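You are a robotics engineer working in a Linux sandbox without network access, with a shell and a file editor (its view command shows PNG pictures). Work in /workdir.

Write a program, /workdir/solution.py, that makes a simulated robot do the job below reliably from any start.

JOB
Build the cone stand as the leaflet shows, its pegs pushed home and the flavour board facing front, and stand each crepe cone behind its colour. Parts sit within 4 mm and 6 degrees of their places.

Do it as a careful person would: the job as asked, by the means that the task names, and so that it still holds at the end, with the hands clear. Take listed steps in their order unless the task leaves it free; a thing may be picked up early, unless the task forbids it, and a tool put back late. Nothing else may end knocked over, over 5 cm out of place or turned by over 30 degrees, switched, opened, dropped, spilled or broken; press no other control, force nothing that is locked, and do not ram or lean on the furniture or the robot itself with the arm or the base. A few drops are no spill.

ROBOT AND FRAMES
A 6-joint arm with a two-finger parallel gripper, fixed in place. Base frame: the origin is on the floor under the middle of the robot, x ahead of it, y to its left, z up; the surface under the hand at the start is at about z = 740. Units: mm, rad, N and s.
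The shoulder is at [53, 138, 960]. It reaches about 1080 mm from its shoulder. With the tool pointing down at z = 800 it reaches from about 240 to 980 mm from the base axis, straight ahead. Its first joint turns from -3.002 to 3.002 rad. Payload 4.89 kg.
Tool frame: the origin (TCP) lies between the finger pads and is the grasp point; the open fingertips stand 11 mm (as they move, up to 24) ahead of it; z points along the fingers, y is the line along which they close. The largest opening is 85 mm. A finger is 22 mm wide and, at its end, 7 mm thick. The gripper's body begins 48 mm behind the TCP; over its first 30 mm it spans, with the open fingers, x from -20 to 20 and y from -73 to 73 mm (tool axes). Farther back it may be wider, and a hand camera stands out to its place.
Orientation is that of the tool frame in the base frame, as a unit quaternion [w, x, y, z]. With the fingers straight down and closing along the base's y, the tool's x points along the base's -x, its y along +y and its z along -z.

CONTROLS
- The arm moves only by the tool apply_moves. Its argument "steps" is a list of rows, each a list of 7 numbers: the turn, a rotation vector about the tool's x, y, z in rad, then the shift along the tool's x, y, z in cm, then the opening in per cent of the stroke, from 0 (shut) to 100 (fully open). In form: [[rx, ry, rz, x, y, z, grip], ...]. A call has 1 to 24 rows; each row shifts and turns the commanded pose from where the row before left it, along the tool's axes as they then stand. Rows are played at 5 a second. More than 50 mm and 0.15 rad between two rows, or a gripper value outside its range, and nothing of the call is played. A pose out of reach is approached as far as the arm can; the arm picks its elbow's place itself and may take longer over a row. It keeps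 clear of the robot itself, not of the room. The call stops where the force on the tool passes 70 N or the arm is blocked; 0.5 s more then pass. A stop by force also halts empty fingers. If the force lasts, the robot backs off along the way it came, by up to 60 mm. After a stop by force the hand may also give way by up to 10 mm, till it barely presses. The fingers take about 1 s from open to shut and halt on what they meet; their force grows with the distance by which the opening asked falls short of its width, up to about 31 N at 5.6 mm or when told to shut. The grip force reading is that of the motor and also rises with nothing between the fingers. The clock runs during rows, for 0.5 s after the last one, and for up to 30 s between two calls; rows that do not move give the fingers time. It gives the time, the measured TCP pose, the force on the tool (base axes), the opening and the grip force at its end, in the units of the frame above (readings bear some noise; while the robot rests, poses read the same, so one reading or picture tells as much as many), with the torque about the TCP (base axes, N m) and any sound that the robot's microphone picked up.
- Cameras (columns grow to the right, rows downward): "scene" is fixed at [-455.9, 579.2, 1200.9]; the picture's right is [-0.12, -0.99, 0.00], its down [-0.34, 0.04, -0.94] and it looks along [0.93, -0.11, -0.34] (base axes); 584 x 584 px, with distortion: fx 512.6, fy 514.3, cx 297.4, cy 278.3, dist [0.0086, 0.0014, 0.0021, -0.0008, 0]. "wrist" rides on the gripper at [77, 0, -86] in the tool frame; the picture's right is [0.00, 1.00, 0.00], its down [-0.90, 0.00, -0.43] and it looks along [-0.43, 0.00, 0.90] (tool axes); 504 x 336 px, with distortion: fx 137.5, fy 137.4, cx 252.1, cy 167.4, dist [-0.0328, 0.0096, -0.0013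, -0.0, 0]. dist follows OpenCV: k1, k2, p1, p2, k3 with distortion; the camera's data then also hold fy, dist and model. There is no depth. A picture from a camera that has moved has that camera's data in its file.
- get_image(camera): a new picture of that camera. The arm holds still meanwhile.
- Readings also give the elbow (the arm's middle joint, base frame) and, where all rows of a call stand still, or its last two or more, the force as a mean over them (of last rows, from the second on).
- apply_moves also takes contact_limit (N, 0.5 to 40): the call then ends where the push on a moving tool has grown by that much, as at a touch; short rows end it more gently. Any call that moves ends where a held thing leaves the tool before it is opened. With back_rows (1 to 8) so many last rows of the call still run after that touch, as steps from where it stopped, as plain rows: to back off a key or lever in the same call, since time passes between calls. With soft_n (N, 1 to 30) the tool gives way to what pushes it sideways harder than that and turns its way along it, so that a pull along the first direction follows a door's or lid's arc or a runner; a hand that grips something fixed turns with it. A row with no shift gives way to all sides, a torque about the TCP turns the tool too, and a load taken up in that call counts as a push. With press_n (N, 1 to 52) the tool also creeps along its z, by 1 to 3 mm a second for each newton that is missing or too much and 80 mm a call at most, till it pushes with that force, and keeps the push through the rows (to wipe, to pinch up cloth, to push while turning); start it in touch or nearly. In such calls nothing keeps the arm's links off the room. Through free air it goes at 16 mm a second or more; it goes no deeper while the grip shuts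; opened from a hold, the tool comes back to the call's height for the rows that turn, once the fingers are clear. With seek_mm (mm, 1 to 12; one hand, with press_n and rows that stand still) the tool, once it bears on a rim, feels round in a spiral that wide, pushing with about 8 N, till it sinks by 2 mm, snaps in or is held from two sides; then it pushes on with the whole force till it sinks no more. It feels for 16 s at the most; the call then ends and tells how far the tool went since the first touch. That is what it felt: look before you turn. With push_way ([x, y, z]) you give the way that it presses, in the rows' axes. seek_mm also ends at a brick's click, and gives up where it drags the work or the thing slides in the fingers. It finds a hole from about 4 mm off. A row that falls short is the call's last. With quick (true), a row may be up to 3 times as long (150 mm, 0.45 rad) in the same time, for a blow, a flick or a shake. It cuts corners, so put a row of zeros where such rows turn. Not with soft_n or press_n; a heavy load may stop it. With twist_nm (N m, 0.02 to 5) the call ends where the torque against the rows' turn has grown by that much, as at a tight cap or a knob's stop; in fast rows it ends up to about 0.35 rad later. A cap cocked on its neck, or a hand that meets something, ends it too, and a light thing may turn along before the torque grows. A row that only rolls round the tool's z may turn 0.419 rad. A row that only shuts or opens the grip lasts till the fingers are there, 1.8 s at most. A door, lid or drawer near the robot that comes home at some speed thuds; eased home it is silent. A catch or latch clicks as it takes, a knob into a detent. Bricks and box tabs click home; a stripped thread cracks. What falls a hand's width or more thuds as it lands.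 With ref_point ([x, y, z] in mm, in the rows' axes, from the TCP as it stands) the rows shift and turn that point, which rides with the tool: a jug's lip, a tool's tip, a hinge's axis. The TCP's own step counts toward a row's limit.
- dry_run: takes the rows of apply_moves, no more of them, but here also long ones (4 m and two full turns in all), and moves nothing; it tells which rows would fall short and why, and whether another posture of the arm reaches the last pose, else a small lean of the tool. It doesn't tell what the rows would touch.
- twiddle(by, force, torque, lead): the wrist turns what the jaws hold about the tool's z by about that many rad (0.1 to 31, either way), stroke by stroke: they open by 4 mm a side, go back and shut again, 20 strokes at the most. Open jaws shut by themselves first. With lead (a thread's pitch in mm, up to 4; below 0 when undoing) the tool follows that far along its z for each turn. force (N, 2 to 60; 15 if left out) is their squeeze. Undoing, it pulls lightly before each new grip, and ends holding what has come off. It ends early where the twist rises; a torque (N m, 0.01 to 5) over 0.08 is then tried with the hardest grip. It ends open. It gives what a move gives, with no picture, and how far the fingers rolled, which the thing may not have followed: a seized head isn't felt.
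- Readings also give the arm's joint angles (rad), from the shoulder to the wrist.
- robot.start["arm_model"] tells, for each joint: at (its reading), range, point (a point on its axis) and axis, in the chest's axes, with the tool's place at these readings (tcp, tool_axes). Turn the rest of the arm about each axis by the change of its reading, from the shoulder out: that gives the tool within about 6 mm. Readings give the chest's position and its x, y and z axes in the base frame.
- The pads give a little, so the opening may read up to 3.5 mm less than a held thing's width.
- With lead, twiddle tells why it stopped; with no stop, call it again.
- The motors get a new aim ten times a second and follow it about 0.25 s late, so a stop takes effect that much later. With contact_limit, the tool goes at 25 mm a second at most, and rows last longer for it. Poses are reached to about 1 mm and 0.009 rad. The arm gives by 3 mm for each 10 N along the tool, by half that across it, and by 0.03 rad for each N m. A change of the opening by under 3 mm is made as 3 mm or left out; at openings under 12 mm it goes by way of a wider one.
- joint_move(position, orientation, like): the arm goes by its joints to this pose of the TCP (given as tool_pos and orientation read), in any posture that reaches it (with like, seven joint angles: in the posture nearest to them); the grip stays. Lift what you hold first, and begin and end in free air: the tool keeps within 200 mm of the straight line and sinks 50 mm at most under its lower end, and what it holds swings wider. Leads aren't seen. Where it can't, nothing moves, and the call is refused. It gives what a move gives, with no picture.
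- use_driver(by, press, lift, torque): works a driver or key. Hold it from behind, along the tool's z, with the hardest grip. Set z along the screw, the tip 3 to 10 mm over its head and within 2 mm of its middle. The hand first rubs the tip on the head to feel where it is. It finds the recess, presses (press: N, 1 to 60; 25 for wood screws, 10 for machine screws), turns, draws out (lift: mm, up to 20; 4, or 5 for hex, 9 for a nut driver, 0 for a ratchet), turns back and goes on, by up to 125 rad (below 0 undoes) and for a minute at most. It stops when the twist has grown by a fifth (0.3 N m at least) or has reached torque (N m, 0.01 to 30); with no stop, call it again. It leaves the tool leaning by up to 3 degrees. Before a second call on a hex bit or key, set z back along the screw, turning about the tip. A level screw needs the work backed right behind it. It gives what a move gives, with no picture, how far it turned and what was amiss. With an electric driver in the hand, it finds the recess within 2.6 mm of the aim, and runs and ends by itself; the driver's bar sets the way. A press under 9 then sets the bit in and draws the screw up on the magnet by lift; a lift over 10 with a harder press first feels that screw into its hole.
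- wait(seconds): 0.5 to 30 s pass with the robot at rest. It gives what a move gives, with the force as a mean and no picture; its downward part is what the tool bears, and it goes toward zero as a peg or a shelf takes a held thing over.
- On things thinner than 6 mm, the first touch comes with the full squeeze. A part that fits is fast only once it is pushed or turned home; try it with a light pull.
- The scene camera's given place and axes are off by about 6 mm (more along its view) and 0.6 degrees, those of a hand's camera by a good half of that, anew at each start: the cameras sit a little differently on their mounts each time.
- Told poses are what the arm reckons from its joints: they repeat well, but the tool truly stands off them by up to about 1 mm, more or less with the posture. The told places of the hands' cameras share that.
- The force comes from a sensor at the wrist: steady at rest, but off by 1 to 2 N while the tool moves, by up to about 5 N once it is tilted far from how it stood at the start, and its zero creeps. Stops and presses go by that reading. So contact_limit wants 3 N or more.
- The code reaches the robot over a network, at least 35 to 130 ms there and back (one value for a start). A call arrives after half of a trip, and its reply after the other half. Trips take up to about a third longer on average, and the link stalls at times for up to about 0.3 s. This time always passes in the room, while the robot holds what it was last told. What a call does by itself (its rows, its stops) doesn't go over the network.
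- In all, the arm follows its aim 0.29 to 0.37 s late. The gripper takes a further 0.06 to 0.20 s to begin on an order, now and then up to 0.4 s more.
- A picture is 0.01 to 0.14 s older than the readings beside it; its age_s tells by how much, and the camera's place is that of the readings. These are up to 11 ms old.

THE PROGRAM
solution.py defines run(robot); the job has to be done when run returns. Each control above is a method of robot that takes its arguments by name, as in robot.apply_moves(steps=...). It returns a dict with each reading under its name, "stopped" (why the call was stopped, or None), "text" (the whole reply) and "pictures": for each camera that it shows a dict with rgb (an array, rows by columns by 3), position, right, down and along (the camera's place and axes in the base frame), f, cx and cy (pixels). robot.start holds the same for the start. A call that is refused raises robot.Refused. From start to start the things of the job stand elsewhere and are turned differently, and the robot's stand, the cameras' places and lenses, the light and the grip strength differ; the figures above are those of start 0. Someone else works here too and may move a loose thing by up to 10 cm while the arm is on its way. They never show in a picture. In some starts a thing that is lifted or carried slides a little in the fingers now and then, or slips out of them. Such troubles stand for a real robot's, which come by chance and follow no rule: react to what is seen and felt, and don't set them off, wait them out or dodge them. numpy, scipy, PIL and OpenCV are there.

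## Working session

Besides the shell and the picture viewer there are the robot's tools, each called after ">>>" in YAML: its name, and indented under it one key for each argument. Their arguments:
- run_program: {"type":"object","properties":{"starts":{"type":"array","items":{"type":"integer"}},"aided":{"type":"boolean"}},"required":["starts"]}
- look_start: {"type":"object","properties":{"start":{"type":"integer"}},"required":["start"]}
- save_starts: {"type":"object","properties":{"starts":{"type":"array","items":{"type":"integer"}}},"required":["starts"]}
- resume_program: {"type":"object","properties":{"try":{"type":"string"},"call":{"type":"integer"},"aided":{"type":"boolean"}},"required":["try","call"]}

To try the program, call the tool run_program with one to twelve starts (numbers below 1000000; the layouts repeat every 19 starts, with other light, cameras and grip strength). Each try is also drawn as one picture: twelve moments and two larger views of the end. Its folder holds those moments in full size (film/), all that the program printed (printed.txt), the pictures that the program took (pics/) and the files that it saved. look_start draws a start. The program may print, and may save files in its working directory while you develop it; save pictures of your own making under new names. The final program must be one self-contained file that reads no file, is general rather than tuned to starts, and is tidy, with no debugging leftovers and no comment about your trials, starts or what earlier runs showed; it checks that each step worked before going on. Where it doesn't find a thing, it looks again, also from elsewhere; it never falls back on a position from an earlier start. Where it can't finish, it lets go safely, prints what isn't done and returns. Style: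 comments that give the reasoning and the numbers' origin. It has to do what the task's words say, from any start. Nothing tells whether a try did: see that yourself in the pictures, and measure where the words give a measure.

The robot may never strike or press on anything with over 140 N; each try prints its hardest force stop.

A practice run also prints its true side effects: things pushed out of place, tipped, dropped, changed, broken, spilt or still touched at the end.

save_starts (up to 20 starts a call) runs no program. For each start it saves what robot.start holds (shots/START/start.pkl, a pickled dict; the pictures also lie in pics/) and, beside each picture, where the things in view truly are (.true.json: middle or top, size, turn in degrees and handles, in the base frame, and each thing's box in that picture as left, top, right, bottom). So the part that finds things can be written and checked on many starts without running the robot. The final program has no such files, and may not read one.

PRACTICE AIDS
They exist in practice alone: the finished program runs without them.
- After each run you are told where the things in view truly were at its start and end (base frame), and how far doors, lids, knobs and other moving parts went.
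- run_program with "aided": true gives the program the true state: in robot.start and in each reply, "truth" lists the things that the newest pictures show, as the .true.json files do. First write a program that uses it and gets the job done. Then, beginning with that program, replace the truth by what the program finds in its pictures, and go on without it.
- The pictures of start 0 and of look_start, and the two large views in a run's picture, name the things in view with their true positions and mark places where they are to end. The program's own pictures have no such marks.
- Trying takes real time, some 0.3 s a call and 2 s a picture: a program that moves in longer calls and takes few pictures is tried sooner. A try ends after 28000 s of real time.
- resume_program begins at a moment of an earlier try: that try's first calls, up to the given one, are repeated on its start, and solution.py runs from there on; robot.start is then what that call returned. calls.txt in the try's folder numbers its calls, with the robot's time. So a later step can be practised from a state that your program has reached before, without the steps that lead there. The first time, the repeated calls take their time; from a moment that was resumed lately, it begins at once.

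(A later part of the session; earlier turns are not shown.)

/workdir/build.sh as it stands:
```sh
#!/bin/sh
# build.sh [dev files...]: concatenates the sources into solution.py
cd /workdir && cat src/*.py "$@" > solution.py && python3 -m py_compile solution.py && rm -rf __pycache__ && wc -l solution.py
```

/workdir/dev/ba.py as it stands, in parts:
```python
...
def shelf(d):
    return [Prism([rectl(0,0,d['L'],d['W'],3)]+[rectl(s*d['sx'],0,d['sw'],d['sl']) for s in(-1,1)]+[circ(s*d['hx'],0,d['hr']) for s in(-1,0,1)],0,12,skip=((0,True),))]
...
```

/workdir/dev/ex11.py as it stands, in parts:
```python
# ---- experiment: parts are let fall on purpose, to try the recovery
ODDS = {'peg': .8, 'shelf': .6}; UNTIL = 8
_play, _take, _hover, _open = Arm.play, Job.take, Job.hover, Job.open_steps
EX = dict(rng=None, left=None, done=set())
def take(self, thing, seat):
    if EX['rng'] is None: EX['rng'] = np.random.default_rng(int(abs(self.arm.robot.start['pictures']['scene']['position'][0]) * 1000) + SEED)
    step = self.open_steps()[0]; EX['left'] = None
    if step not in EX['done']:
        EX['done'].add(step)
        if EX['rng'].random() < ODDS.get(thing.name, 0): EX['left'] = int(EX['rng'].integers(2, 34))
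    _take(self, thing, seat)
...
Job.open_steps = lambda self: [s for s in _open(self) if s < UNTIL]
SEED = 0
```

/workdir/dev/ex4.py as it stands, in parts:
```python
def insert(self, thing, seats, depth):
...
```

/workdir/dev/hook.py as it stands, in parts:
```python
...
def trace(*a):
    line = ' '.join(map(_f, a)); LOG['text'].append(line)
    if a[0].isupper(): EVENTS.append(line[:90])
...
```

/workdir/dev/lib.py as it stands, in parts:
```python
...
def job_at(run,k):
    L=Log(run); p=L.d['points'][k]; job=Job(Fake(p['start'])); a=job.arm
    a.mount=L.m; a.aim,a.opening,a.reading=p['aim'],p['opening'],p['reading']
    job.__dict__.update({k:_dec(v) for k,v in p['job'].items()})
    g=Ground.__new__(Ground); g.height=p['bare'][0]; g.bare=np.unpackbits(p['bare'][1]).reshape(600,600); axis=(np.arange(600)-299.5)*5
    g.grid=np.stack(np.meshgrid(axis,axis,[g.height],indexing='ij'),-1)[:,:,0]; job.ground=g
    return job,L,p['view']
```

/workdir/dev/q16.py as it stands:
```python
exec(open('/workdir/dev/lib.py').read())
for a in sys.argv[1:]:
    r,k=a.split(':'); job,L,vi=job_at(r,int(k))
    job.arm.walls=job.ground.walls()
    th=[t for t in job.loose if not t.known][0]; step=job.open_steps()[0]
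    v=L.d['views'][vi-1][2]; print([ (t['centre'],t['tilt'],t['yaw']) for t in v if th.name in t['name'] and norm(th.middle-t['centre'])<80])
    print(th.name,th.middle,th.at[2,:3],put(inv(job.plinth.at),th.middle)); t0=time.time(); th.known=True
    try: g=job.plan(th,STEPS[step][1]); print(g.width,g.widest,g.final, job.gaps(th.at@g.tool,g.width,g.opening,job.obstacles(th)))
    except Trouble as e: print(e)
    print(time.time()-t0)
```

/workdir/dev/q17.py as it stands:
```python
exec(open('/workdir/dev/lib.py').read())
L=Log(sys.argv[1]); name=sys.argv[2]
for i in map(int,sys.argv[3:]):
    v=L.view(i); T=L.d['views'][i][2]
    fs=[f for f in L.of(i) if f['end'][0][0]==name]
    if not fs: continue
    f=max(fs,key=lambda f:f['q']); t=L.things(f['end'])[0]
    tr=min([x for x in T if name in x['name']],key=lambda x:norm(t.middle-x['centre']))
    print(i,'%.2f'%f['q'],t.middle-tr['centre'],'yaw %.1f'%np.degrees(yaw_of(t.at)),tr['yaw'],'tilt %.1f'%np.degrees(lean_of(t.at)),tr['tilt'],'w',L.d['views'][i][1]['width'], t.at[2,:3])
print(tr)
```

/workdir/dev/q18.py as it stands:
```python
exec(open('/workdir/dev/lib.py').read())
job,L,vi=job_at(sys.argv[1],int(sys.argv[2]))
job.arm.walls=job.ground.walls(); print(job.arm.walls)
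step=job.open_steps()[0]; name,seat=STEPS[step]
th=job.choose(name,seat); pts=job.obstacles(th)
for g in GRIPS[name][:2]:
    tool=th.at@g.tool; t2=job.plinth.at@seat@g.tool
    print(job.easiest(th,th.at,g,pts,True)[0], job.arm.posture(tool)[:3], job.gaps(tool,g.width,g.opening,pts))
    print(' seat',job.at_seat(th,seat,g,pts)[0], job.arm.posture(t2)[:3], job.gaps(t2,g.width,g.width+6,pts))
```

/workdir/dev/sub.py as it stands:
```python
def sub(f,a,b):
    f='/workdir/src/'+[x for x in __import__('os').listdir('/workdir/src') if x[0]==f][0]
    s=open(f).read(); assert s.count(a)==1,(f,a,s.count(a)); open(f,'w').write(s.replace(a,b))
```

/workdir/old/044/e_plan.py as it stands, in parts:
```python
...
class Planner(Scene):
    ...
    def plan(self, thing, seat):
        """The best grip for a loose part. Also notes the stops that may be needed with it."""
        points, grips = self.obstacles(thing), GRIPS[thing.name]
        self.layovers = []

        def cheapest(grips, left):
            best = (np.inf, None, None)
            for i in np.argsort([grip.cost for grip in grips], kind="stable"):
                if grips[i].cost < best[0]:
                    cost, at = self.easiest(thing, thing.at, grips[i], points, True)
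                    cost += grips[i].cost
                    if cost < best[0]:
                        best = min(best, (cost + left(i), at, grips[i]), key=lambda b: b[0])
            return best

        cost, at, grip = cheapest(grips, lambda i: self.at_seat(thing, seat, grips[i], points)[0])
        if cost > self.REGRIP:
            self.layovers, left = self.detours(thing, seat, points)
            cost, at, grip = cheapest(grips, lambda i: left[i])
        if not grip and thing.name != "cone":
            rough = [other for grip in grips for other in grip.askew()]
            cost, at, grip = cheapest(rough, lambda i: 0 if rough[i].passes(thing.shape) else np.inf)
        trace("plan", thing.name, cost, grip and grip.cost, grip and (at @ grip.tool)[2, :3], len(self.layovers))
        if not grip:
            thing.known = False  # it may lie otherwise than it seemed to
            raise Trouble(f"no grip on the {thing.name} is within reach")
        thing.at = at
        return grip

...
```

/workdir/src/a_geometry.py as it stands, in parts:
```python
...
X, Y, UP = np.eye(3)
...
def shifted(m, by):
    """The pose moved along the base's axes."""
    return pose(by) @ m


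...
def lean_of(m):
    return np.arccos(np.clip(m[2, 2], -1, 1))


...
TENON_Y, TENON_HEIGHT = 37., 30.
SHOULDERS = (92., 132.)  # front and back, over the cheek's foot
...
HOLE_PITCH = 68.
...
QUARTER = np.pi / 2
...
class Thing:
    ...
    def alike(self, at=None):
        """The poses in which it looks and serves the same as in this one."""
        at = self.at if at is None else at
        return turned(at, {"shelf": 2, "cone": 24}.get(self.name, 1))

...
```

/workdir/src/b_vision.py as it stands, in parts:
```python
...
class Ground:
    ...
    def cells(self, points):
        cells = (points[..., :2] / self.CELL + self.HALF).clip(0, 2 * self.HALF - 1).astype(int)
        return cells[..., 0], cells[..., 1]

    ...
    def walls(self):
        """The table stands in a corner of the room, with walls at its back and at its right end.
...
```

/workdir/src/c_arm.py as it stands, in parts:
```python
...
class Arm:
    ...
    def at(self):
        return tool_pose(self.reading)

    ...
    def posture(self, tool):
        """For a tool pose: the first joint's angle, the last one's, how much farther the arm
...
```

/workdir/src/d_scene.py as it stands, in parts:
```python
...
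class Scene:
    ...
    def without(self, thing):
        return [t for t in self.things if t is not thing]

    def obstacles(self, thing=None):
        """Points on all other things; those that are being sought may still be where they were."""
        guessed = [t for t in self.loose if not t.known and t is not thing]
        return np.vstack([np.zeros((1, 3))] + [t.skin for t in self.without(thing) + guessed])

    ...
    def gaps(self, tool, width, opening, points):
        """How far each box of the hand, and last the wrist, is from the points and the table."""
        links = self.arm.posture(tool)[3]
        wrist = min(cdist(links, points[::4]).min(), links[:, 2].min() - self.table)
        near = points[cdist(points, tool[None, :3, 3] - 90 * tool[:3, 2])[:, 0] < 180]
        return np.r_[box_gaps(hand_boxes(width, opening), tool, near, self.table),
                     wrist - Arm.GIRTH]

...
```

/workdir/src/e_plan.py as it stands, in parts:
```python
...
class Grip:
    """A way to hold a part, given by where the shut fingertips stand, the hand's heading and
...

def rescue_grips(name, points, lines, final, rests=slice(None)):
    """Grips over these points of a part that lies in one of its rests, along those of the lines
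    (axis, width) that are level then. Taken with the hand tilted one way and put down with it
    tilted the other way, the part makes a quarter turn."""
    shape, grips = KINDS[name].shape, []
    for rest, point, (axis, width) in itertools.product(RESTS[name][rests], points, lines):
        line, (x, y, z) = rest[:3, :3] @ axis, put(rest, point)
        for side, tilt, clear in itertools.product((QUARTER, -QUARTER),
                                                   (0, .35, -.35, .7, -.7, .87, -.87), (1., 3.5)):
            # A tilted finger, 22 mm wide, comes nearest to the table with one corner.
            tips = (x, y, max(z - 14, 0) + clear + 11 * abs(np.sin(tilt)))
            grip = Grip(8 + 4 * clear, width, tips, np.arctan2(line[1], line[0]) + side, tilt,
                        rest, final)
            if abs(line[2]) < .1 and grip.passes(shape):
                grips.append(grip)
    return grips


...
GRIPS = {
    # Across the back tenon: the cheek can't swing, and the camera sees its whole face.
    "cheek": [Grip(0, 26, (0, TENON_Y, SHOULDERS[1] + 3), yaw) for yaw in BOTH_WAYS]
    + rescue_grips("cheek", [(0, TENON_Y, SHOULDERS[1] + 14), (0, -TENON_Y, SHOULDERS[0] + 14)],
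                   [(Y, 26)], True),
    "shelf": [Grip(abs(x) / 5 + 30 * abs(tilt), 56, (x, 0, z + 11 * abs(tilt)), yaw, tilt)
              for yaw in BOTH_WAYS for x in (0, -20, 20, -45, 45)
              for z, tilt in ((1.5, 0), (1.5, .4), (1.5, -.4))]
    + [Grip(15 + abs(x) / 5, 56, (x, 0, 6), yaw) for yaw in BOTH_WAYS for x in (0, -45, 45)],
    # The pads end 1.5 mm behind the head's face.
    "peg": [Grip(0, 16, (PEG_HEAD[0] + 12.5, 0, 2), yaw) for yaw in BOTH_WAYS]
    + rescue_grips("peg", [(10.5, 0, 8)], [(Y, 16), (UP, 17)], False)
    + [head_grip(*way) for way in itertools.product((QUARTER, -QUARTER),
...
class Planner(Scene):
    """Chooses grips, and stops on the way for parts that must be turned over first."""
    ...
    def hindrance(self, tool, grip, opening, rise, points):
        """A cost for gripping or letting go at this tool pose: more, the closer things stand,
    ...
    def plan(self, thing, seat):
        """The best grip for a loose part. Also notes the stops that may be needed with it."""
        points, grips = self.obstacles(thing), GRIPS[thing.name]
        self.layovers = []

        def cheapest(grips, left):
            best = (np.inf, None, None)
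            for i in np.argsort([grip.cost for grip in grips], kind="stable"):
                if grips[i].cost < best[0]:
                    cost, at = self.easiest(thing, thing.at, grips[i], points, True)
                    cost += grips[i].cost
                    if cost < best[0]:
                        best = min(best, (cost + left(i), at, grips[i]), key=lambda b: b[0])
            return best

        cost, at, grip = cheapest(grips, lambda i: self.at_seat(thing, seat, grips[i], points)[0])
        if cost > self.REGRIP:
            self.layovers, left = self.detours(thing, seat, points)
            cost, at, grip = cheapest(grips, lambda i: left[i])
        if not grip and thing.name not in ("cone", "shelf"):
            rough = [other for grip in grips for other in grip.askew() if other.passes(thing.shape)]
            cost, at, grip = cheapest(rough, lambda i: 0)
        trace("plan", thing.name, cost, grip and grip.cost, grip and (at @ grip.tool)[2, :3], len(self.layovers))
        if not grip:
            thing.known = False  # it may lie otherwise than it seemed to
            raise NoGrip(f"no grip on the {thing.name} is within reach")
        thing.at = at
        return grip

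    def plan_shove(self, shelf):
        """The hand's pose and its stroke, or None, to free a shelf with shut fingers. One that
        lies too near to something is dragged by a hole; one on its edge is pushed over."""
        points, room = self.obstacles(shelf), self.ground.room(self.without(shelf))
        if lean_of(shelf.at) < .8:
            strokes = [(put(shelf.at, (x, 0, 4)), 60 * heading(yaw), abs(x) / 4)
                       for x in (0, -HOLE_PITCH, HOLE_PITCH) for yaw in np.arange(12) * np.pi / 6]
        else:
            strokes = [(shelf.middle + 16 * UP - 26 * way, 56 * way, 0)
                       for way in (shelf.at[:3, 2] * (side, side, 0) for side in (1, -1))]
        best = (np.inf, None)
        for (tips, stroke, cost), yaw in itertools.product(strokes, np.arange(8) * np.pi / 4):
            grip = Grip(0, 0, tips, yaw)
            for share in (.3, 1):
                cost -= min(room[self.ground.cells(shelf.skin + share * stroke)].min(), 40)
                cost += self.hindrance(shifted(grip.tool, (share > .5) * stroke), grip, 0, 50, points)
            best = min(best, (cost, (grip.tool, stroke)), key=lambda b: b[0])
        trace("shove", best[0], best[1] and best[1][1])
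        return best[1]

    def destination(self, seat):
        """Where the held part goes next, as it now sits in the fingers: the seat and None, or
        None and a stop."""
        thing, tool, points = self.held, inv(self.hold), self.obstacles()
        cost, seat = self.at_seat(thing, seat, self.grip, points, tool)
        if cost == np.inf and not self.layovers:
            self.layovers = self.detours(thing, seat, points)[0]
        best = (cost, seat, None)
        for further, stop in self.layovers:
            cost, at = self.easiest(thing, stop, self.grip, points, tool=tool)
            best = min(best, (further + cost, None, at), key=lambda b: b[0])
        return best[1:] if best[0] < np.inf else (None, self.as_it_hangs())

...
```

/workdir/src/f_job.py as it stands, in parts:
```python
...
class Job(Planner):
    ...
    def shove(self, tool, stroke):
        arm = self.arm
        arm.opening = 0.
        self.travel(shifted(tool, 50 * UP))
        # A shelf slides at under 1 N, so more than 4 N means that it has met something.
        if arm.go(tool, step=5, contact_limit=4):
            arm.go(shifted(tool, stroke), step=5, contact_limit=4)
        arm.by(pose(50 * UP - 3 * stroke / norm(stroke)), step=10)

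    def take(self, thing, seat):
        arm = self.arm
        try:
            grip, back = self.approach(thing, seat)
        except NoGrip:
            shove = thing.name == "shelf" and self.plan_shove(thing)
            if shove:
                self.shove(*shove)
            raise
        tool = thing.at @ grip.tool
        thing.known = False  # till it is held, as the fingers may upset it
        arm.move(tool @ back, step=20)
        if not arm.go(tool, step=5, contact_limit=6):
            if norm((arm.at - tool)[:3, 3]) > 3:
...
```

```bash
cd /workdir && cat > dev/e49.py <<'EOF'
import sys; sys.path.insert(0,'/workdir/dev')
from sub import sub
s=open('/workdir/src/e_plan.py').read()
a=s.index('    def plan_shove'); b=s.index('    def destination')
sub('e',s[a:b],'''    def plan_shove(self, shelf):
        """The hand's pose and its stroke, or None, to push a shelf that stands on its edge over
        with shut fingers, toward the side that has more room."""
        points, room = self.obstacles(shelf), self.ground.room(self.without(shelf))
        best = (np.inf, None)
        for side, x, yaw in itertools.product((1, -1), (-34, 34), np.arange(8) * np.pi / 4):
            stroke = 56 * shelf.at[:3, 2] * (side, side, 0)
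            grip = Grip(0, 0, shelf.middle + x * shelf.at[:3, 0] + 16 * UP - .45 * stroke, yaw)
            cost = sum(self.hindrance(shifted(grip.tool, way), grip, 0, 50, points)
                       for way in (0 * stroke, stroke))
            cost -= room[self.ground.cells(shelf.skin + stroke)].clip(0, 40).mean()
            best = min(best, (cost, (grip.tool, stroke)), key=lambda b: b[0])
        trace("shove", best[0], best[1] and best[1][1])
        return best[1]

''')
sub('e','thing.name not in ("cone", "shelf"):','thing.name != "cone":')
sub('f','''shove = thing.name == "shelf" and self.plan_shove(thing)''','''shove = thing.name == "shelf" and lean_of(thing.at) > 1 and self.plan_shove(thing)''')
sub('f','''        # A shelf slides at under 1 N, so more than 4 N means that it has met something.
''','''        # A shelf tips at under 1 N, so 4 N means that it has met something.
''')
sub('e','''def rescue_grips(''','''def web_grip(x, yaw, tilt):
    """A shelf by the wood between two of its holes, which takes no room beside it. The pads'
    edges meet each hole's wall 14.5 mm from its middle, or nearer if they are tilted."""
    grip = Grip(20 + 30 * abs(tilt), HOLE_PITCH - 30, (x, 0, 2 + 11 * abs(tilt)), yaw, tilt,
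                final=False)
    grip.widest += 4
    return grip


def rescue_grips(''')
sub('e','''for yaw in BOTH_WAYS for x in (0, -45, 45)],
''','''for yaw in BOTH_WAYS for x in (0, -45, 45)]
    + [web_grip(*way) for way in itertools.product((-HOLE_PITCH / 2, HOLE_PITCH / 2),
                                                   (QUARTER, -QUARTER), (0, .25, -.25))],
''')
sub('e','''    "cheek": [Grip(0, 26, (0, TENON_Y, SHOULDERS[1] + 3), yaw) for yaw in BOTH_WAYS]
''','''    "cheek": [Grip(0, 26, (0, TENON_Y, SHOULDERS[1] + 3), yaw) for yaw in BOTH_WAYS]
    # Where that is too far: across the front one, tilted so that the links pass the back one.
    + [Grip(10 * tilt, 26, (8 * np.sin(tilt) * np.cos(yaw), -TENON_Y,
                            SHOULDERS[0] + 2 + 11 * np.sin(tilt)), yaw, tilt)
       for yaw in BOTH_WAYS for tilt in (.55, .7)]
''')
EOF
python3 dev/e49.py; sed -i 's/GRIPS\[name\]\[:2\]/GRIPS[name][:6]/; s/    print(job.easiest/    print("self",box_gaps(hand_boxes(g.width,g.opening),g.tool,th.shape.skin,-np.inf)); print(job.easiest/' dev/q18.py; python3 dev/q18.py 045_start207 0 | cut -c1-200; python3 dev/q16.py 045_start207:13 045_start207:15 044_start207:8 2>&1 | tail -20
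```

```text
[(array([ 0.7 , -0.71], dtype=float32), np.float32(622.6793)), (array([0.71, 0.7 ], dtype=float32), np.float32(1193.949))]
self [ 0.    0.   15.07 28.   43.   99.   78.62 88.55]
inf (np.float64(0.9063951676411952), np.float64(1.4670364230889172), np.float64(-5.001796701803187)) [ 40.86  40.36  37.16  43.95  53.52  99.    99.    81.03 182.68]
 seat 3.3306690738754696e-15 (np.float64(0.48066464351669397), np.float64(1.4458444330868203), np.float64(75.69240214384217)) [ 67.18  66.84  74.96  86.74  96.27  99.    99.    99.   214.57]
self [ 0.    0.   15.07 28.   43.   99.   78.62 88.55]
inf (np.float64(0.9063951676411952), np.float64(-1.6745562305008757), np.float64(-5.001796701803187)) [ 40.86  40.36  37.16  43.95  53.52  99.    77.03  99.   182.68]
 seat 3.3306690738754696e-15 (np.float64(0.48066464351669397), np.float64(-1.6957482205029728), np.float64(75.69240214384217)) [ 67.18  66.84  74.96  86.74  96.27  99.    99.    99.   214.57]
self [ 0.    0.    6.07  5.84 13.58 74.36 64.17 94.38]
inf (np.float64(1.0605222970032577), np.float64(1.6298576576555301), np.float64(64.67083538591419)) [ 43.42  26.54  13.01   4.56  -3.92  47.41  60.58  52.11 130.63]
 seat 2.2121321691074183 (np.float64(0.6500984601017223), np.float64(1.6229601096961925), np.float64(146.89339325934122)) [ 99.    99.    99.    99.    99.    99.    99.    99.   194.83]
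self [ 0.    0.    8.27 12.35 21.08 78.91 67.73 97.6 ]
inf (np.float64(1.0978644567915703), np.float64(1.6852651485684484), np.float64(59.84516718732846)) [ 44.63  23.82   7.79  -1.29 -11.73  45.55  54.36  49.2  128.1 ]
 seat 3.5273671907326793 (np.float64(0.6915981451023632), np.float64(1.6830181431830924), np.float64(142.0354320544659)) [ 99.    99.    99.    99.    99.    99.    99.    99.   192.27]
self [ 0.    0.    6.07  4.92 13.58 74.36 64.17 93.72]
2.2121321691074183 (np.float64(0.7351970562771164), np.float64(-1.8903583765259244), np.float64(74.36985039016838)) [ 40.92  41.55  53.03  61.08  67.69  99.    89.51  99.   192.9 ]
 seat 2.5679903535642588 (np.float64(0.28914091779645656), np.float64(-1.937549590498227), np.float64(153.63947042807888)) [ 82.53  75.41  61.44  55.9   47.3   55.81  99.    12.69 132.33]
self [ 0.    0.    8.27 12.28 21.08 78.91 67.73 97.14]
3.5273671907326793 (np.float64(0.698717222593107), np.float64(-1.969179728582221), np.float64(70.65463977945728)) [ 43.61  44.11  58.18  68.39  76.72  99.    99.    95.   174.66]
 seat 14.695063794997223 (np.float64(0.24919518968300688), np.float64(-2.0238256190643193), np.float64(148.91707648184672)) [ 83.45  72.84  56.51  49.47  39.68  38.37  88.36   2.06 114.67]
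[([712.0, 633.0, 761.0], 165, -49.0)]
shelf [712.39 631.64 761.21] [-0.06 -0.25  0.97] [ -3.6  124.51  21.13]
plan shelf 98.29635838341417 27.5 [ 0.    0.06 -1.  ] 10
38.0 44.5 False [16.25 15.61 23.82 16.55 14.3  42.99 27.63 23.19 55.32]
1.0106201171875
[([726.0, 604.0, 760.0], 158, -52.0)]
shelf [727.15 602.53 759.85] [-0.02 -0.37  0.93] [ 28.95 119.81  19.89]
plan shelf inf None None 10
no grip on the shelf is within reach
5.0588860511779785
[([561.0, 438.0, 746.0], 0, 127.0)]
shelf [561.46 436.94 746.03] [0. 0. 1.] [  68.32 -117.81    6.04]
plan shelf 91.3125 20 [-0.  0. -1.] 6
38.0 44.5 False [  2.     8.    17.07  32.52  37.9   48.23  53.96  99.   114.24]
1.9378986358642578
```

```bash
cd /workdir && cat > dev/q20.py <<'EOF'
exec(open('/workdir/dev/lib.py').read())
job,L,vi=job_at(sys.argv[1],int(sys.argv[2]))
job.arm.walls=job.ground.walls()
th=[t for t in job.loose if not t.known][0]; pts=job.obstacles(th)
for g in GRIPS['shelf'][-12:-6]:
  for at in th.alike():
    tool=at@g.tool
    print(job.hindrance(tool,g,g.opening,30,pts), np.array(job.arm.posture(tool)[:3]), job.gaps(tool,g.width,g.opening,pts))
EOF
python3 dev/q20.py 045_start207 15
```

```text
inf [  0.62  -0.05 -91.38] [ 12.05  15.71  16.98  18.67  18.59   7.89 -10.    71.95   5.83]
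inf [  0.55   3.03 -87.3 ] [10.63 15.9  20.32 22.04 21.92 11.26 33.78 -7.66  9.26]
inf [  0.62  -0.05 -21.64] [15.09 14.58 27.65 33.4  37.01 41.03 16.84 37.87 64.55]
inf [   0.56    3.04 -157.81] [ 10.79  15.22   9.19   6.85  -1.35 -20.    38.34  15.15 -55.15]
inf [   0.63   -0.04 -161.76] [ 12.2   15.32   5.93   3.73  -4.08 -19.97  -1.51  54.11 -58.37]
inf [  0.55   3.02 -17.36] [15.84 18.36 30.89 31.85 30.81 21.93 19.92 -7.97 71.12]
inf [  0.62   3.09 -91.38] [12.05 15.71 16.98 18.67 18.59  7.89 65.11 -7.65  5.83]
inf [  0.55  -0.11 -87.3 ] [10.63 15.9  20.32 22.04 21.92 11.26 -7.13 23.24  9.26]
inf [   0.63    3.1  -161.76] [ 12.2   15.32   5.93   3.73  -4.08 -19.97  35.04  18.46 -58.37]
inf [  0.55  -0.12 -17.36] [15.84 18.36 30.89 31.85 30.81 21.93 20.14 20.9  71.12]
inf [  0.62   3.09 -21.64] [15.09 14.58 27.65 33.4  37.01 41.03 73.23 -7.94 64.55]
inf [   0.56   -0.1  -157.81] [ 10.79  15.22   9.19   6.85  -1.35 -20.    -4.6   42.2  -55.15]
```

```bash
cd /workdir && python3 - <<'EOF'
import sys; sys.path.insert(0,'/workdir/dev')
from sub import sub
sub('e','''(QUARTER, -QUARTER), (0, .25, -.25))],''','''(QUARTER, -QUARTER), (0, .25, -.25, .45, -.45))],''')
s=open('/workdir/dev/ex11.py').read()
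s=s.replace("ODDS = {'peg': .8, 'shelf': .6}; UNTIL = 8","ODDS = {'shelf': 1}; UNTIL = 4").replace("SEED = 0","SEED = 1")
s=s.replace("        if EX['rng'].random() < ODDS","""        if step == 2:
            web = [g for g in GRIPS['shelf'] if g.width < 50 and g.cost == 20 + 30 * [0, .25, .45][int(EX['rng'].integers(3))]] or [g for g in GRIPS['shelf'] if g.width < 50]
            for g in web: g.cost -= 200
            rg, Planner.REGRIP = Planner.REGRIP, -999
            try: return _take(self, thing, seat)
            finally:
                for g in web: g.cost += 200
                Planner.REGRIP = rg; self.layovers = []
        if EX['rng'].random() < ODDS""")
s=s.replace("""            for g in web: g.cost -= 200
            rg, Planner.REGRIP = Planner.REGRIP, -999
            try: return _take(self, thing, seat)
            finally:
                for g in web: g.cost += 200
                Planner.REGRIP = rg; self.layovers = []
""","""            rest = [g for g in GRIPS['shelf'] if g not in web]
            for g in rest: g.cost += 200
            try: return _take(self, thing, seat)
            finally:
                for g in rest: g.cost -= 200
                self.layovers = []
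""").replace("web = [g for g in GRIPS['shelf'] if g.width < 50 and g.cost == 20 + 30 * [0, .25, .45][int(EX['rng'].integers(3))]] or [g for g in GRIPS['shelf'] if g.width < 50]","c = 20 + 30 * [0, .25, .45][int(EX['rng'].integers(3))]; web = [g for g in GRIPS['shelf'] if g.width < 50 and g.cost == c]")
open('/workdir/dev/ex13.py','w').write(s)
EOF
./build.sh dev/hook.py dev/ex13.py && sed -n 5,22p dev/ex13.py
```

```text
2456 solution.py
EX = dict(rng=None, left=None, done=set())
def take(self, thing, seat):
    if EX['rng'] is None: EX['rng'] = np.random.default_rng(int(abs(self.arm.robot.start['pictures']['scene']['position'][0]) * 1000) + SEED)
    step = self.open_steps()[0]; EX['left'] = None
    if step not in EX['done']:
        EX['done'].add(step)
        if step == 2:
            c = 20 + 30 * [0, .25, .45][int(EX['rng'].integers(3))]; web = [g for g in GRIPS['shelf'] if g.width < 50 and g.cost == c]
            rest = [g for g in GRIPS['shelf'] if g not in web]
            for g in rest: g.cost += 200
            try: return _take(self, thing, seat)
            finally:
                for g in rest: g.cost -= 200
                self.layovers = []
        if EX['rng'].random() < ODDS.get(thing.name, 0): EX['left'] = int(EX['rng'].integers(2, 34))
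    _take(self, thing, seat)
def play(self, rows, **options):
    job = JOB[0]
```

>>> run_program:
  starts: [207,17,283,201,203,205]
  aided: true

```text
start 207: the program ran to its end; ended at 566 s after 231 calls; force stops 0; side effects: none; picture: runs/046_start207/film.png
truly, at the start (base frame, mm): stand plinth middle [611.0, 559.0, 753.0], turned -55.0 degrees; stand cheek middle [436.0, 783.0, 825.0], turned -32.0 degrees; stand cheek middle [483.0, 753.0, 825.0], turned -32.0 degrees; cone shelf middle [341.0, 573.0, 746.0], turned 143.0 degrees; locking peg middle [212.0, 700.0, 748.0], turned -166.0 degrees; locking peg middle [722.0, 277.0, 748.0], turned -36.0 degrees; red crepe cone middle [863.0, 389.0, 814.0], turned -37.0 degrees; yellow crepe cone middle [877.0, 284.0, 814.0], turned -37.0 degrees; brown crepe cone middle [759.0, 372.0, 814.0], turned -37.0 degrees; cone shelf middle [598.0, 314.0, 746.0], turned -45.0 degrees; locking peg middle [209.0, 779.0, 748.0], turned 163.0 degrees; locking peg middle [744.0, 184.0, 748.0], turned -78.0 degrees; red crepe cone middle [923.0, 345.0, 814.0], turned -37.0 degrees; yellow crepe cone middle [818.0, 328.0, 814.0], turned -37.0 degrees; brown crepe cone middle [804.0, 433.0, 814.0], turned -37.0 degrees; flavour board middle [318.0, 848.0, 773.0], turned 65.0 degrees
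truly, at the end (base frame, mm): stand plinth middle [611.0, 559.0, 753.0], turned -55.0 degrees; stand cheek middle [555.0, 657.0, 829.0], turned -55.0 degrees; stand cheek middle [684.0, 472.0, 829.0], turned -55.0 degrees; cone shelf middle [651.0, 586.0, 886.0], turned -55.0 degrees; locking peg middle [212.0, 700.0, 748.0], turned -166.0 degrees; locking peg middle [722.0, 277.0, 748.0], turned -36.0 degrees; red crepe cone middle [863.0, 389.0, 814.0], turned -37.0 degrees; yellow crepe cone middle [877.0, 284.0, 814.0], turned -37.0 degrees; brown crepe cone middle [759.0, 372.0, 814.0], turned -37.0 degrees; cone shelf middle [589.0, 544.0, 846.0], turned 125.0 degrees; locking peg middle [209.0, 779.0, 748.0], turned 163.0 degrees; locking peg middle [744.0, 184.0, 748.0], turned -78.0 degrees; red crepe cone middle [923.0, 345.0, 814.0], turned -37.0 degrees; yellow crepe cone middle [818.0, 328.0, 814.0], turned -37.0 degrees; brown crepe cone middle [804.0, 433.0, 814.0], turned -37.0 degrees; flavour board middle [318.0, 848.0, 773.0], turned 65.0 degrees
The stand is built and filled.
built 4 cpu 214 seen 15 worst shelf 1.5 cheek 1.1 board 404.8 peg 402.4 cone 305.2 tilt 0 bbbbbb TROUBLE shelf the shelf is no longer where it was [599.6 312.5 776.5]|DROPPED shelf let fall [665.6 603.3 984.0]

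start 17: the program ran to its end; ended at 687 s after 264 calls; force stops 0; side effects: none; picture: runs/046_start17/film.png
truly, at the start (base frame, mm): stand plinth middle [611.0, 559.0, 753.0], turned -55.0 degrees; stand cheek middle [436.0, 783.0, 825.0], turned -32.0 degrees; stand cheek middle [483.0, 753.0, 825.0], turned -32.0 degrees; cone shelf middle [341.0, 573.0, 746.0], turned 143.0 degrees; locking peg middle [212.0, 700.0, 748.0], turned -166.0 degrees; locking peg middle [722.0, 277.0, 748.0], turned -36.0 degrees; red crepe cone middle [863.0, 389.0, 814.0], turned -37.0 degrees; yellow crepe cone middle [877.0, 284.0, 814.0], turned -37.0 degrees; brown crepe cone middle [759.0, 372.0, 814.0], turned -37.0 degrees; cone shelf middle [598.0, 314.0, 746.0], turned -45.0 degrees; locking peg middle [209.0, 779.0, 748.0], turned 163.0 degrees; locking peg middle [744.0, 184.0, 748.0], turned -78.0 degrees; red crepe cone middle [923.0, 345.0, 814.0], turned -37.0 degrees; yellow crepe cone middle [818.0, 328.0, 814.0], turned -37.0 degrees; brown crepe cone middle [804.0, 433.0, 814.0], turned -37.0 degrees; flavour board middle [318.0, 848.0, 773.0], turned 65.0 degrees
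truly, at the end (base frame, mm): stand plinth middle [611.0, 559.0, 753.0], turned -55.0 degrees; stand cheek middle [555.0, 656.0, 829.0], turned -55.0 degrees; stand cheek middle [683.0, 473.0, 829.0], turned -55.0 degrees; cone shelf middle [650.0, 585.0, 886.0], turned -55.0 degrees; locking peg middle [212.0, 700.0, 748.0], turned -166.0 degrees; locking peg middle [722.0, 277.0, 748.0], turned -36.0 degrees; red crepe cone middle [863.0, 389.0, 814.0], turned -37.0 degrees; yellow crepe cone middle [877.0, 284.0, 814.0], turned -37.0 degrees; brown crepe cone middle [759.0, 372.0, 814.0], turned -37.0 degrees; cone shelf middle [589.0, 543.0, 846.0], turned 125.0 degrees; locking peg middle [209.0, 779.0, 748.0], turned 163.0 degrees; locking peg middle [744.0, 184.0, 748.0], turned -78.0 degrees; red crepe cone middle [923.0, 345.0, 814.0], turned -37.0 degrees; yellow crepe cone middle [818.0, 328.0, 814.0], turned -37.0 degrees; brown crepe cone middle [804.0, 433.0, 814.0], turned -37.0 degrees; flavour board middle [318.0, 848.0, 773.0], turned 65.0 degrees
The stand is built and filled.
built 4 cpu 365 seen 15 worst shelf 1.1 cheek 0.5 board 404.8 peg 402.4 cone 305.2 tilt 0 bbbbbb TROUBLE cheek the cheek did not go home [658.1 444.0 908.7]|SWUNG cheek 0.81|DROPPED shelf let fall [572.3 595.7 973.6]|TROUBLE shelf the shelf was not found [753.8 200.1 1099.6]|TROUBLE shelf the shelf was not found [753.5 200.7 1099.0]

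start 283: the program ran to its end; ended at 474 s after 197 calls; force stops 0; side effects: none; picture: runs/046_start283/film.png
truly, at the start (base frame, mm): stand plinth middle [611.0, 559.0, 753.0], turned -55.0 degrees; stand cheek middle [436.0, 783.0, 825.0], turned -32.0 degrees; stand cheek middle [483.0, 753.0, 825.0], turned -32.0 degrees; cone shelf middle [341.0, 573.0, 746.0], turned 143.0 degrees; locking peg middle [212.0, 700.0, 748.0], turned -166.0 degrees; locking peg middle [722.0, 277.0, 748.0], turned -36.0 degrees; red crepe cone middle [863.0, 389.0, 814.0], turned -37.0 degrees; yellow crepe cone middle [877.0, 284.0, 814.0], turned -37.0 degrees; brown crepe cone middle [759.0, 372.0, 814.0], turned -37.0 degrees; cone shelf middle [598.0, 314.0, 746.0], turned -45.0 degrees; locking peg middle [209.0, 779.0, 748.0], turned 163.0 degrees; locking peg middle [744.0, 184.0, 748.0], turned -78.0 degrees; red crepe cone middle [923.0, 345.0, 814.0], turned -37.0 degrees; yellow crepe cone middle [818.0, 328.0, 814.0], turned -37.0 degrees; brown crepe cone middle [804.0, 433.0, 814.0], turned -37.0 degrees; flavour board middle [318.0, 848.0, 773.0], turned 65.0 degrees
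truly, at the end (base frame, mm): stand plinth middle [611.0, 559.0, 753.0], turned -55.0 degrees; stand cheek middle [555.0, 656.0, 829.0], turned -55.0 degrees; stand cheek middle [683.0, 472.0, 829.0], turned -55.0 degrees; cone shelf middle [648.0, 586.0, 886.0], turned -55.0 degrees; locking peg middle [212.0, 700.0, 748.0], turned -166.0 degrees; locking peg middle [722.0, 277.0, 748.0], turned -36.0 degrees; red crepe cone middle [863.0, 389.0, 814.0], turned -37.0 degrees; yellow crepe cone middle [877.0, 284.0, 814.0], turned -37.0 degrees; brown crepe cone middle [759.0, 372.0, 814.0], turned -37.0 degrees; cone shelf middle [588.0, 543.0, 846.0], turned 125.0 degrees; locking peg middle [209.0, 779.0, 748.0], turned 163.0 degrees; locking peg middle [744.0, 184.0, 748.0], turned -78.0 degrees; red crepe cone middle [923.0, 345.0, 814.0], turned -37.0 degrees; yellow crepe cone middle [818.0, 328.0, 814.0], turned -37.0 degrees; brown crepe cone middle [804.0, 433.0, 814.0], turned -37.0 degrees; flavour board middle [318.0, 848.0, 773.0], turned 65.0 degrees
The stand is built and filled.
built 4 cpu 167 seen 15 worst shelf 1.5 cheek 1.1 board 404.8 peg 402.4 cone 305.2 tilt 0 bbbbbb DROPPED shelf let fall [338.5 573.6 791.5]

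start 201: the program ran to its end; ended at 2044 s after 570 calls; force stops 0; side effects: none; picture: runs/046_start201/film.png
truly, at the start (base frame, mm): stand plinth middle [574.0, 579.0, 753.0], turned -42.0 degrees; stand cheek middle [381.0, 744.0, 825.0], turned -55.0 degrees; stand cheek middle [413.0, 698.0, 825.0], turned -55.0 degrees; cone shelf middle [333.0, 513.0, 746.0], turned -48.0 degrees; locking peg middle [151.0, 769.0, 748.0], turned 75.0 degrees; locking peg middle [773.0, 136.0, 748.0], turned -17.0 degrees; red crepe cone middle [784.0, 378.0, 814.0], turned -46.0 degrees; yellow crepe cone middle [781.0, 272.0, 814.0], turned -46.0 degrees; brown crepe cone middle [678.0, 378.0, 814.0], turned -46.0 degrees; cone shelf middle [583.0, 292.0, 746.0], turned -50.0 degrees; locking peg middle [164.0, 670.0, 748.0], turned 150.0 degrees; red crepe cone middle [836.0, 325.0, 814.0], turned -46.0 degrees; yellow crepe cone middle [730.0, 325.0, 814.0], turned -46.0 degrees; brown crepe cone middle [733.0, 431.0, 814.0], turned -46.0 degrees; flavour board middle [331.0, 839.0, 773.0], turned 17.0 degrees; cone holder middle [757.0, 352.0, 780.0], turned -46.0 degrees
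truly, at the end (base frame, mm): stand plinth middle [574.0, 579.0, 753.0], turned -42.0 degrees; stand cheek middle [498.0, 662.0, 829.0], turned -42.0 degrees; stand cheek middle [664.0, 511.0, 829.0], turned -42.0 degrees; cone shelf middle [556.0, 559.0, 846.0], turned 138.0 degrees; locking peg middle [151.0, 769.0, 748.0], turned 75.0 degrees; locking peg middle [773.0, 136.0, 748.0], turned -17.0 degrees; red crepe cone middle [784.0, 378.0, 814.0], turned -46.0 degrees; yellow crepe cone middle [781.0, 272.0, 814.0], turned -46.0 degrees; brown crepe cone middle [678.0, 378.0, 814.0], turned -46.0 degrees; cone shelf middle [650.0, 672.0, 767.0], turned 135.0 degrees; locking peg middle [164.0, 670.0, 748.0], turned 150.0 degrees; red crepe cone middle [836.0, 325.0, 814.0], turned -46.0 degrees; yellow crepe cone middle [730.0, 325.0, 814.0], turned -46.0 degrees; brown crepe cone middle [733.0, 431.0, 814.0], turned -46.0 degrees; flavour board middle [331.0, 839.0, 773.0], turned 17.0 degrees; cone holder middle [757.0, 352.0, 780.0], turned -46.0 degrees
Stopped early: the shelf could not be put in its place.
Not in place: shelf.
built 3 cpu 1247 seen 15 worst shelf 84.1 cheek 0.8 board 370.3 peg 437.3 cone 298.2 tilt 0 bbbbbb DROPPED shelf let fall [639.9 651.8 985.1]|TROUBLE shelf the shelf was not found [753.7 199.8 1100.8]|TROUBLE shelf the shelf was not found [753.5 199.9 1100.0]|TROUBLE shelf the shelf was not found [657.7 609.1 989.9]|TROUBLE shelf the shelf was not found [651.4 582.1 999.9]|TROUBLE shelf the shelf was not found [638.0 592.0 1010.1]|TROUBLE shelf the shelf was not found [661.1 611.4 984.9]|TROUBLE shelf the shelf was not found [657.3 571.3 999.0]|TROUBLE shelf the shelf was not found [638.0 587

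start 203: the program ran to its end; ended at 462 s after 190 calls; force stops 0; side effects: none; picture: runs/046_start203/film.png
truly, at the start (base frame, mm): stand plinth middle [548.0, 388.0, 753.0], turned -44.0 degrees; stand cheek middle [366.0, 595.0, 825.0], turned -60.0 degrees; stand cheek middle [394.0, 546.0, 825.0], turned -60.0 degrees; cone shelf middle [325.0, 364.0, 746.0], turned -47.0 degrees; locking peg middle [63.0, 527.0, 748.0], turned -82.0 degrees; locking peg middle [691.0, -59.0, 748.0], turned -168.0 degrees; red crepe cone middle [804.0, 137.0, 814.0], turned -52.0 degrees; yellow crepe cone middle [790.0, 32.0, 814.0], turned -52.0 degrees; brown crepe cone middle [699.0, 149.0, 814.0], turned -52.0 degrees; cone shelf middle [556.0, 119.0, 746.0], turned -46.0 degrees; locking peg middle [158.0, 437.0, 748.0], turned 132.0 degrees; locking peg middle [740.0, -23.0, 748.0], turned -44.0 degrees; red crepe cone middle [850.0, 79.0, 814.0], turned -52.0 degrees; yellow crepe cone middle [744.0, 91.0, 814.0], turned -52.0 degrees; brown crepe cone middle [758.0, 196.0, 814.0], turned -52.0 degrees; flavour board middle [269.0, 631.0, 773.0], turned 42.0 degrees
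truly, at the end (base frame, mm): stand plinth middle [548.0, 388.0, 753.0], turned -44.0 degrees; stand cheek middle [473.0, 472.0, 829.0], turned -44.0 degrees; stand cheek middle [635.0, 318.0, 829.0], turned -44.0 degrees; cone shelf middle [528.0, 368.0, 846.0], turned 136.0 degrees; locking peg middle [63.0, 527.0, 748.0], turned -82.0 degrees; locking peg middle [691.0, -59.0, 748.0], turned -168.0 degrees; red crepe cone middle [804.0, 137.0, 814.0], turned -52.0 degrees; yellow crepe cone middle [790.0, 32.0, 814.0], turned -52.0 degrees; brown crepe cone middle [699.0, 149.0, 814.0], turned -52.0 degrees; cone shelf middle [579.0, 422.0, 886.0], turned 136.0 degrees; locking peg middle [158.0, 437.0, 748.0], turned 132.0 degrees; locking peg middle [740.0, -23.0, 748.0], turned -44.0 degrees; red crepe cone middle [850.0, 79.0, 814.0], turned -52.0 degrees; yellow crepe cone middle [744.0, 91.0, 814.0], turned -52.0 degrees; brown crepe cone middle [758.0, 196.0, 814.0], turned -52.0 degrees; flavour board middle [269.0, 631.0, 773.0], turned 42.0 degrees
The stand is built and filled.
built 4 cpu 174 seen 15 worst shelf 1.7 cheek 1.7 board 373.9 peg 403.3 cone 361.7 tilt 0 bbbbbb DROPPED shelf let fall [555.7 120.1 950.5]

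start 205: the program ran to its end; ended at 462 s after 198 calls; force stops 0; side effects: none; picture: runs/046_start205/film.png
truly, at the start (base frame, mm): stand plinth middle [463.0, 461.0, 753.0], turned -50.0 degrees; stand cheek middle [273.0, 643.0, 825.0], turned -50.0 degrees; stand cheek middle [309.0, 600.0, 825.0], turned -50.0 degrees; cone shelf middle [242.0, 433.0, 746.0], turned -35.0 degrees; locking peg middle [57.0, 608.0, 748.0], turned 111.0 degrees; locking peg middle [619.0, 160.0, 748.0], turned -22.0 degrees; red crepe cone middle [729.0, 270.0, 814.0], turned -54.0 degrees; yellow crepe cone middle [712.0, 165.0, 814.0], turned -54.0 degrees; brown crepe cone middle [624.0, 284.0, 814.0], turned -54.0 degrees; cone shelf middle [440.0, 177.0, 746.0], turned -46.0 degrees; locking peg middle [190.0, 667.0, 748.0], turned 151.0 degrees; locking peg middle [660.0, 49.0, 748.0], turned -69.0 degrees; red crepe cone middle [773.0, 210.0, 814.0], turned -54.0 degrees; yellow crepe cone middle [668.0, 225.0, 814.0], turned -54.0 degrees; brown crepe cone middle [686.0, 329.0, 814.0], turned -54.0 degrees; flavour board middle [278.0, 800.0, 773.0], turned 45.0 degrees
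truly, at the end (base frame, mm): stand plinth middle [462.0, 461.0, 753.0], turned -50.0 degrees; stand cheek middle [398.0, 553.0, 829.0], turned -50.0 degrees; stand cheek middle [542.0, 382.0, 829.0], turned -50.0 degrees; cone shelf middle [441.0, 444.0, 846.0], turned 130.0 degrees; locking peg middle [57.0, 608.0, 748.0], turned 111.0 degrees; locking peg middle [619.0, 160.0, 748.0], turned -22.0 degrees; red crepe cone middle [729.0, 270.0, 814.0], turned -54.0 degrees; yellow crepe cone middle [712.0, 165.0, 814.0], turned -54.0 degrees; brown crepe cone middle [624.0, 284.0, 814.0], turned -54.0 degrees; cone shelf middle [498.0, 492.0, 886.0], turned 130.0 degrees; locking peg middle [190.0, 667.0, 748.0], turned 151.0 degrees; locking peg middle [660.0, 49.0, 748.0], turned -69.0 degrees; red crepe cone middle [773.0, 210.0, 814.0], turned -54.0 degrees; yellow crepe cone middle [668.0, 225.0, 814.0], turned -54.0 degrees; brown crepe cone middle [686.0, 329.0, 814.0], turned -54.0 degrees; flavour board middle [278.0, 800.0, 773.0], turned 45.0 degrees
The stand is built and filled.
built 4 cpu 169 seen 15 worst shelf 0.8 cheek 0.5 board 407.8 peg 293.2 cone 317.9 tilt 0 bbbbbb DROPPED shelf let fall [440.2 176.9 871.3]
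```

```bash
cd /workdir; awk '/== point 0/,/== point 3/' runs/046_start17/trace.txt | cut -c1-150 | head -90; python3 dev/q17.py 046_start17 cheek 12 13 14 15 16 17 18 19 20 21 22 23 24 25 | cut -c1-120; for r in 207 17 283 201 203 205; do echo $r; grep -E "^(plan|gripped|lifted)" runs/046_start$r/trace.txt | awk '/plan cheek/{printf "c%s ", $4} /plan shelf/{printf "s%s ", $4} /gripped/{printf "w%s ", $2} /lifted/{printf "l%s | ", $2}'; echo; done
```

```text
== point 0 cheek call 22 t 39.20
plan cheek 10.18 5.50 [-0.5 0.0 -0.9] 0
#11 spot cheek 0.90 [0.3 -1.2 0.0]
#12 spot cheek 0.92 [-0.337 0.187 0.000]
gripped 26.00 26.60 [-0.1 1.7 -1.1]
lifted 26.00 [0.2 1.7 -2.1]
#13 held 0.93 [-0.287 -0.336 0.003] [0.002 -0.002 -0.000] [-0.497 -0.336 0.050]
#14 held 0.88 [-0.310 -0.081 0.347] [-0.003 0.004 0.004] [-0.8 -0.4 0.4]
stand 1.00 [0.5 -0.1 0.6] -0.000
#15 held 0.87 [-0.004 -0.086 0.053] [-0.001 0.002 0.000] [-0.8 -0.5 0.5]
stand 0.97 [0.185 -0.408 0.114] 0.002
centred [0.055 -0.026 0.425] [0.003 0.001 -0.003]
poke True -11.90 [-1.7 1.7 -1.0] [0.100 -0.150 -0.100]
wall [0.3 1.0 17.4] [-1.6 1.2 -1.1] [-0.220 0.070 0.090]
poke True -10.20 [-1.6 3.4 0.6] [-0.110 0.060 -0.230]
poke False -5.40 [-0.4 2.3 0.8] [0.090 -0.160 -0.050]
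after [-0.4 1.0 5.0] [-0.4 2.3 0.8] [-0.240 -0.030 -0.190]
TROUBLE cheek the cheek did not go home [658.1 444.0 908.7]
== point 1 cheek call 47 t 116.80
#16 held 0.88 [2.9 0.1 4.6] [0.002 -0.007 0.001] [2.1 -0.4 5.1]
stand 1.00 [-0.185 0.313 0.124] 0.000
#17 held 0.91 [0.019 0.013 -0.025] [-0.001 0.004 0.000] [2.2 -0.4 5.0]
stand 0.98 [0.197 0.167 0.111] -0.003
centred [0.079 -0.024 -0.482] [-0.001 -0.001 0.000]
poke True -11.40 [-0.2 2.2 -1.0] [0.030 0.070 0.040]
wall [1.2 0.7 17.2] [-1.1 1.9 -1.3] [-0.300 0.010 0.130]
poke True -9.90 [-1.2 -0.1 -0.3] [-0.250 0.160 0.050]
poke False -11.20 [-0.8 2.3 1.4] [0.210 -0.200 -0.100]
after [-0.1 1.2 -0.7] [-0.8 2.3 1.4] [-0.340 -0.030 0.080]
#18 stand 0.93 [-0.350 -0.468 -0.172] -0.003
sits 0.85 0.88 [0.5 0.7 -0.7] 0.007
== point 2 cheek call 64 t 143.50
plan cheek 9.92 5.50 [-0.5 0.0 -0.9] 0
#19 spot cheek 0.89 [-0.3 -1.5 0.0]
#20 spot cheek 0.88 [0.314 0.184 0.000]
gripped 26.00 26.70 [2.5 0.0 1.8]
lifted 26.00 [2.6 -0.1 -0.6]
#21 SWUNG cheek 0.81
held 0.81 [9.1 -0.3 15.5] [0.013 -0.021 0.005] [9.5 -0.3 16.0]
#22 held 0.87 [-0.3 -0.2 1.1] [0.009 0.003 0.008] [9.3 -0.5 17.2]
stand 0.99 [0.2 0.7 -1.0] 0.004
#23 held 0.91 [-0.6 0.1 0.4] [0.000 0.008 0.002] [8.8 -0.4 17.4]
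stand 0.95 [0.092 -0.280 -0.264] -0.000
centred [0.044 -0.368 -0.309] [-0.001 0.003 0.002]
poke True -11.60 [1.6 0.0 -0.7] [-0.080 -0.070 0.000]
wall [0.8 0.4 17.7] [-0.9 -1.6 0.9] [-0.050 0.330 -0.080]
poke True -10.80 [2.3 -0.4 0.6] [0.160 -0.030 -0.010]
poke False -10.20 [1.5 0.5 1.8] [-0.020 -0.100 0.000]
after [-0.8 0.7 -0.4] [1.5 0.5 1.8] [0.090 0.200 -0.090]
#24 stand 0.90 [-0.0 -0.1 0.7] 0.001
sits 0.87 0.87 [0.305 0.122 -0.313] 0.006
== point 3 shelf call 95 t 202.50
12 0.92 [0.04 0.9  0.05] yaw -31.8 -32.0 tilt 0.0 0 w 40.4 [0. 0. 1.]
13 0.93 [0.12 0.34 0.21] yaw -31.8 -32.0 tilt 0.1 0 w 26.0 [0. 0. 1.]
14 0.88 [-0.23  0.47  0.47] yaw -55.1 -55.0 tilt 0.4 0 w 26.0 [ 0.01 -0.    1.  ]
15 0.88 [0.32 0.43 0.44] yaw -55.0 -55.0 tilt 0.2 0 w 26.0 [0. 0. 1.]
16 0.88 [0.64 0.1  0.26] yaw -55.0 -55.0 tilt 0.3 0 w 26.0 [-0.  0.  1.]
17 0.91 [-0.    0.24  0.09] yaw -54.9 -55.0 tilt 0.3 0 w 26.0 [0. 0. 1.]
18 0.88 [ 0.1  -0.08  0.16] yaw -54.9 -55.0 tilt 0.2 0 w 31.6 [-0.  0.  1.]
19 0.89 [-0.7   0.21  0.05] yaw -32.3 -32.0 tilt 0.0 0 w 40.4 [0. 0. 1.]
20 0.88 [-0.39  0.39  0.05] yaw -32.7 -32.0 tilt 0.0 0 w 40.4 [0. 0. 1.]
21 0.81 [-0.51  0.63 -0.05] yaw -33.5 -35.0 tilt 1.2 1 w 26.0 [ 0.02 -0.01  1.  ]
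22 0.87 [ 0.85 -0.79 -1.09] yaw -55.9 -56.0 tilt 0.2 0 w 26.0 [-0. -0.  1.]
23 0.91 [ 0.32 -1.06 -1.43] yaw -55.2 -56.0 tilt 0.6 0 w 26.0 [-0.01  0.01  1.  ]
24 0.87 [ 0.45  0.23 -0.11] yaw -55.4 -55.0 tilt 0.0 0 w 32.5 [-0.  0.  1.]
{'name': 'stand cheek', 'centre': [555.0, 656.0, 829.0], 'size': [9.0, 140.0, 162.0], 'yaw': -55.0, 'tilt': 0, 'foot_top
207
c5.50 w26.00 l26.00 | c5.50 w26.00 l26.00 | s200.00 s0.000 w56.00 l56.00 | s0.000 w56.00 l56.00 | s0.000 w56.00 l56.00 | 
17
c5.50 w26.00 l26.00 | c5.50 w26.00 l26.00 | s200.00 w56.00 l56.00 | s0.000 w56.00 l56.00 | s4.00 w56.00 l56.00 | 
283
c5.50 w26.00 l26.00 | c5.50 w26.00 l26.00 | s200.00 w56.00 l56.00 | s0.000 w56.00 s0.000 w56.00 l56.00 | 
201
c0 w26.00 l26.00 | c0 w26.00 l26.00 | s200.00 w55.90 l55.90 | s0.000 w55.90 l55.90 | 
203
c0 w25.90 l25.90 | c0 w25.90 l25.90 | s200.00 w55.90 l55.90 | s0.000 w55.90 l55.90 | s0.000 w55.90 l55.90 | 
205
c0 w26.10 l26.10 | c0 w26.10 l26.10 | s200.00 w56.20 l56.20 | s0.000 w56.20 l56.20 | s0.000 w56.20 l56.20 | 
```

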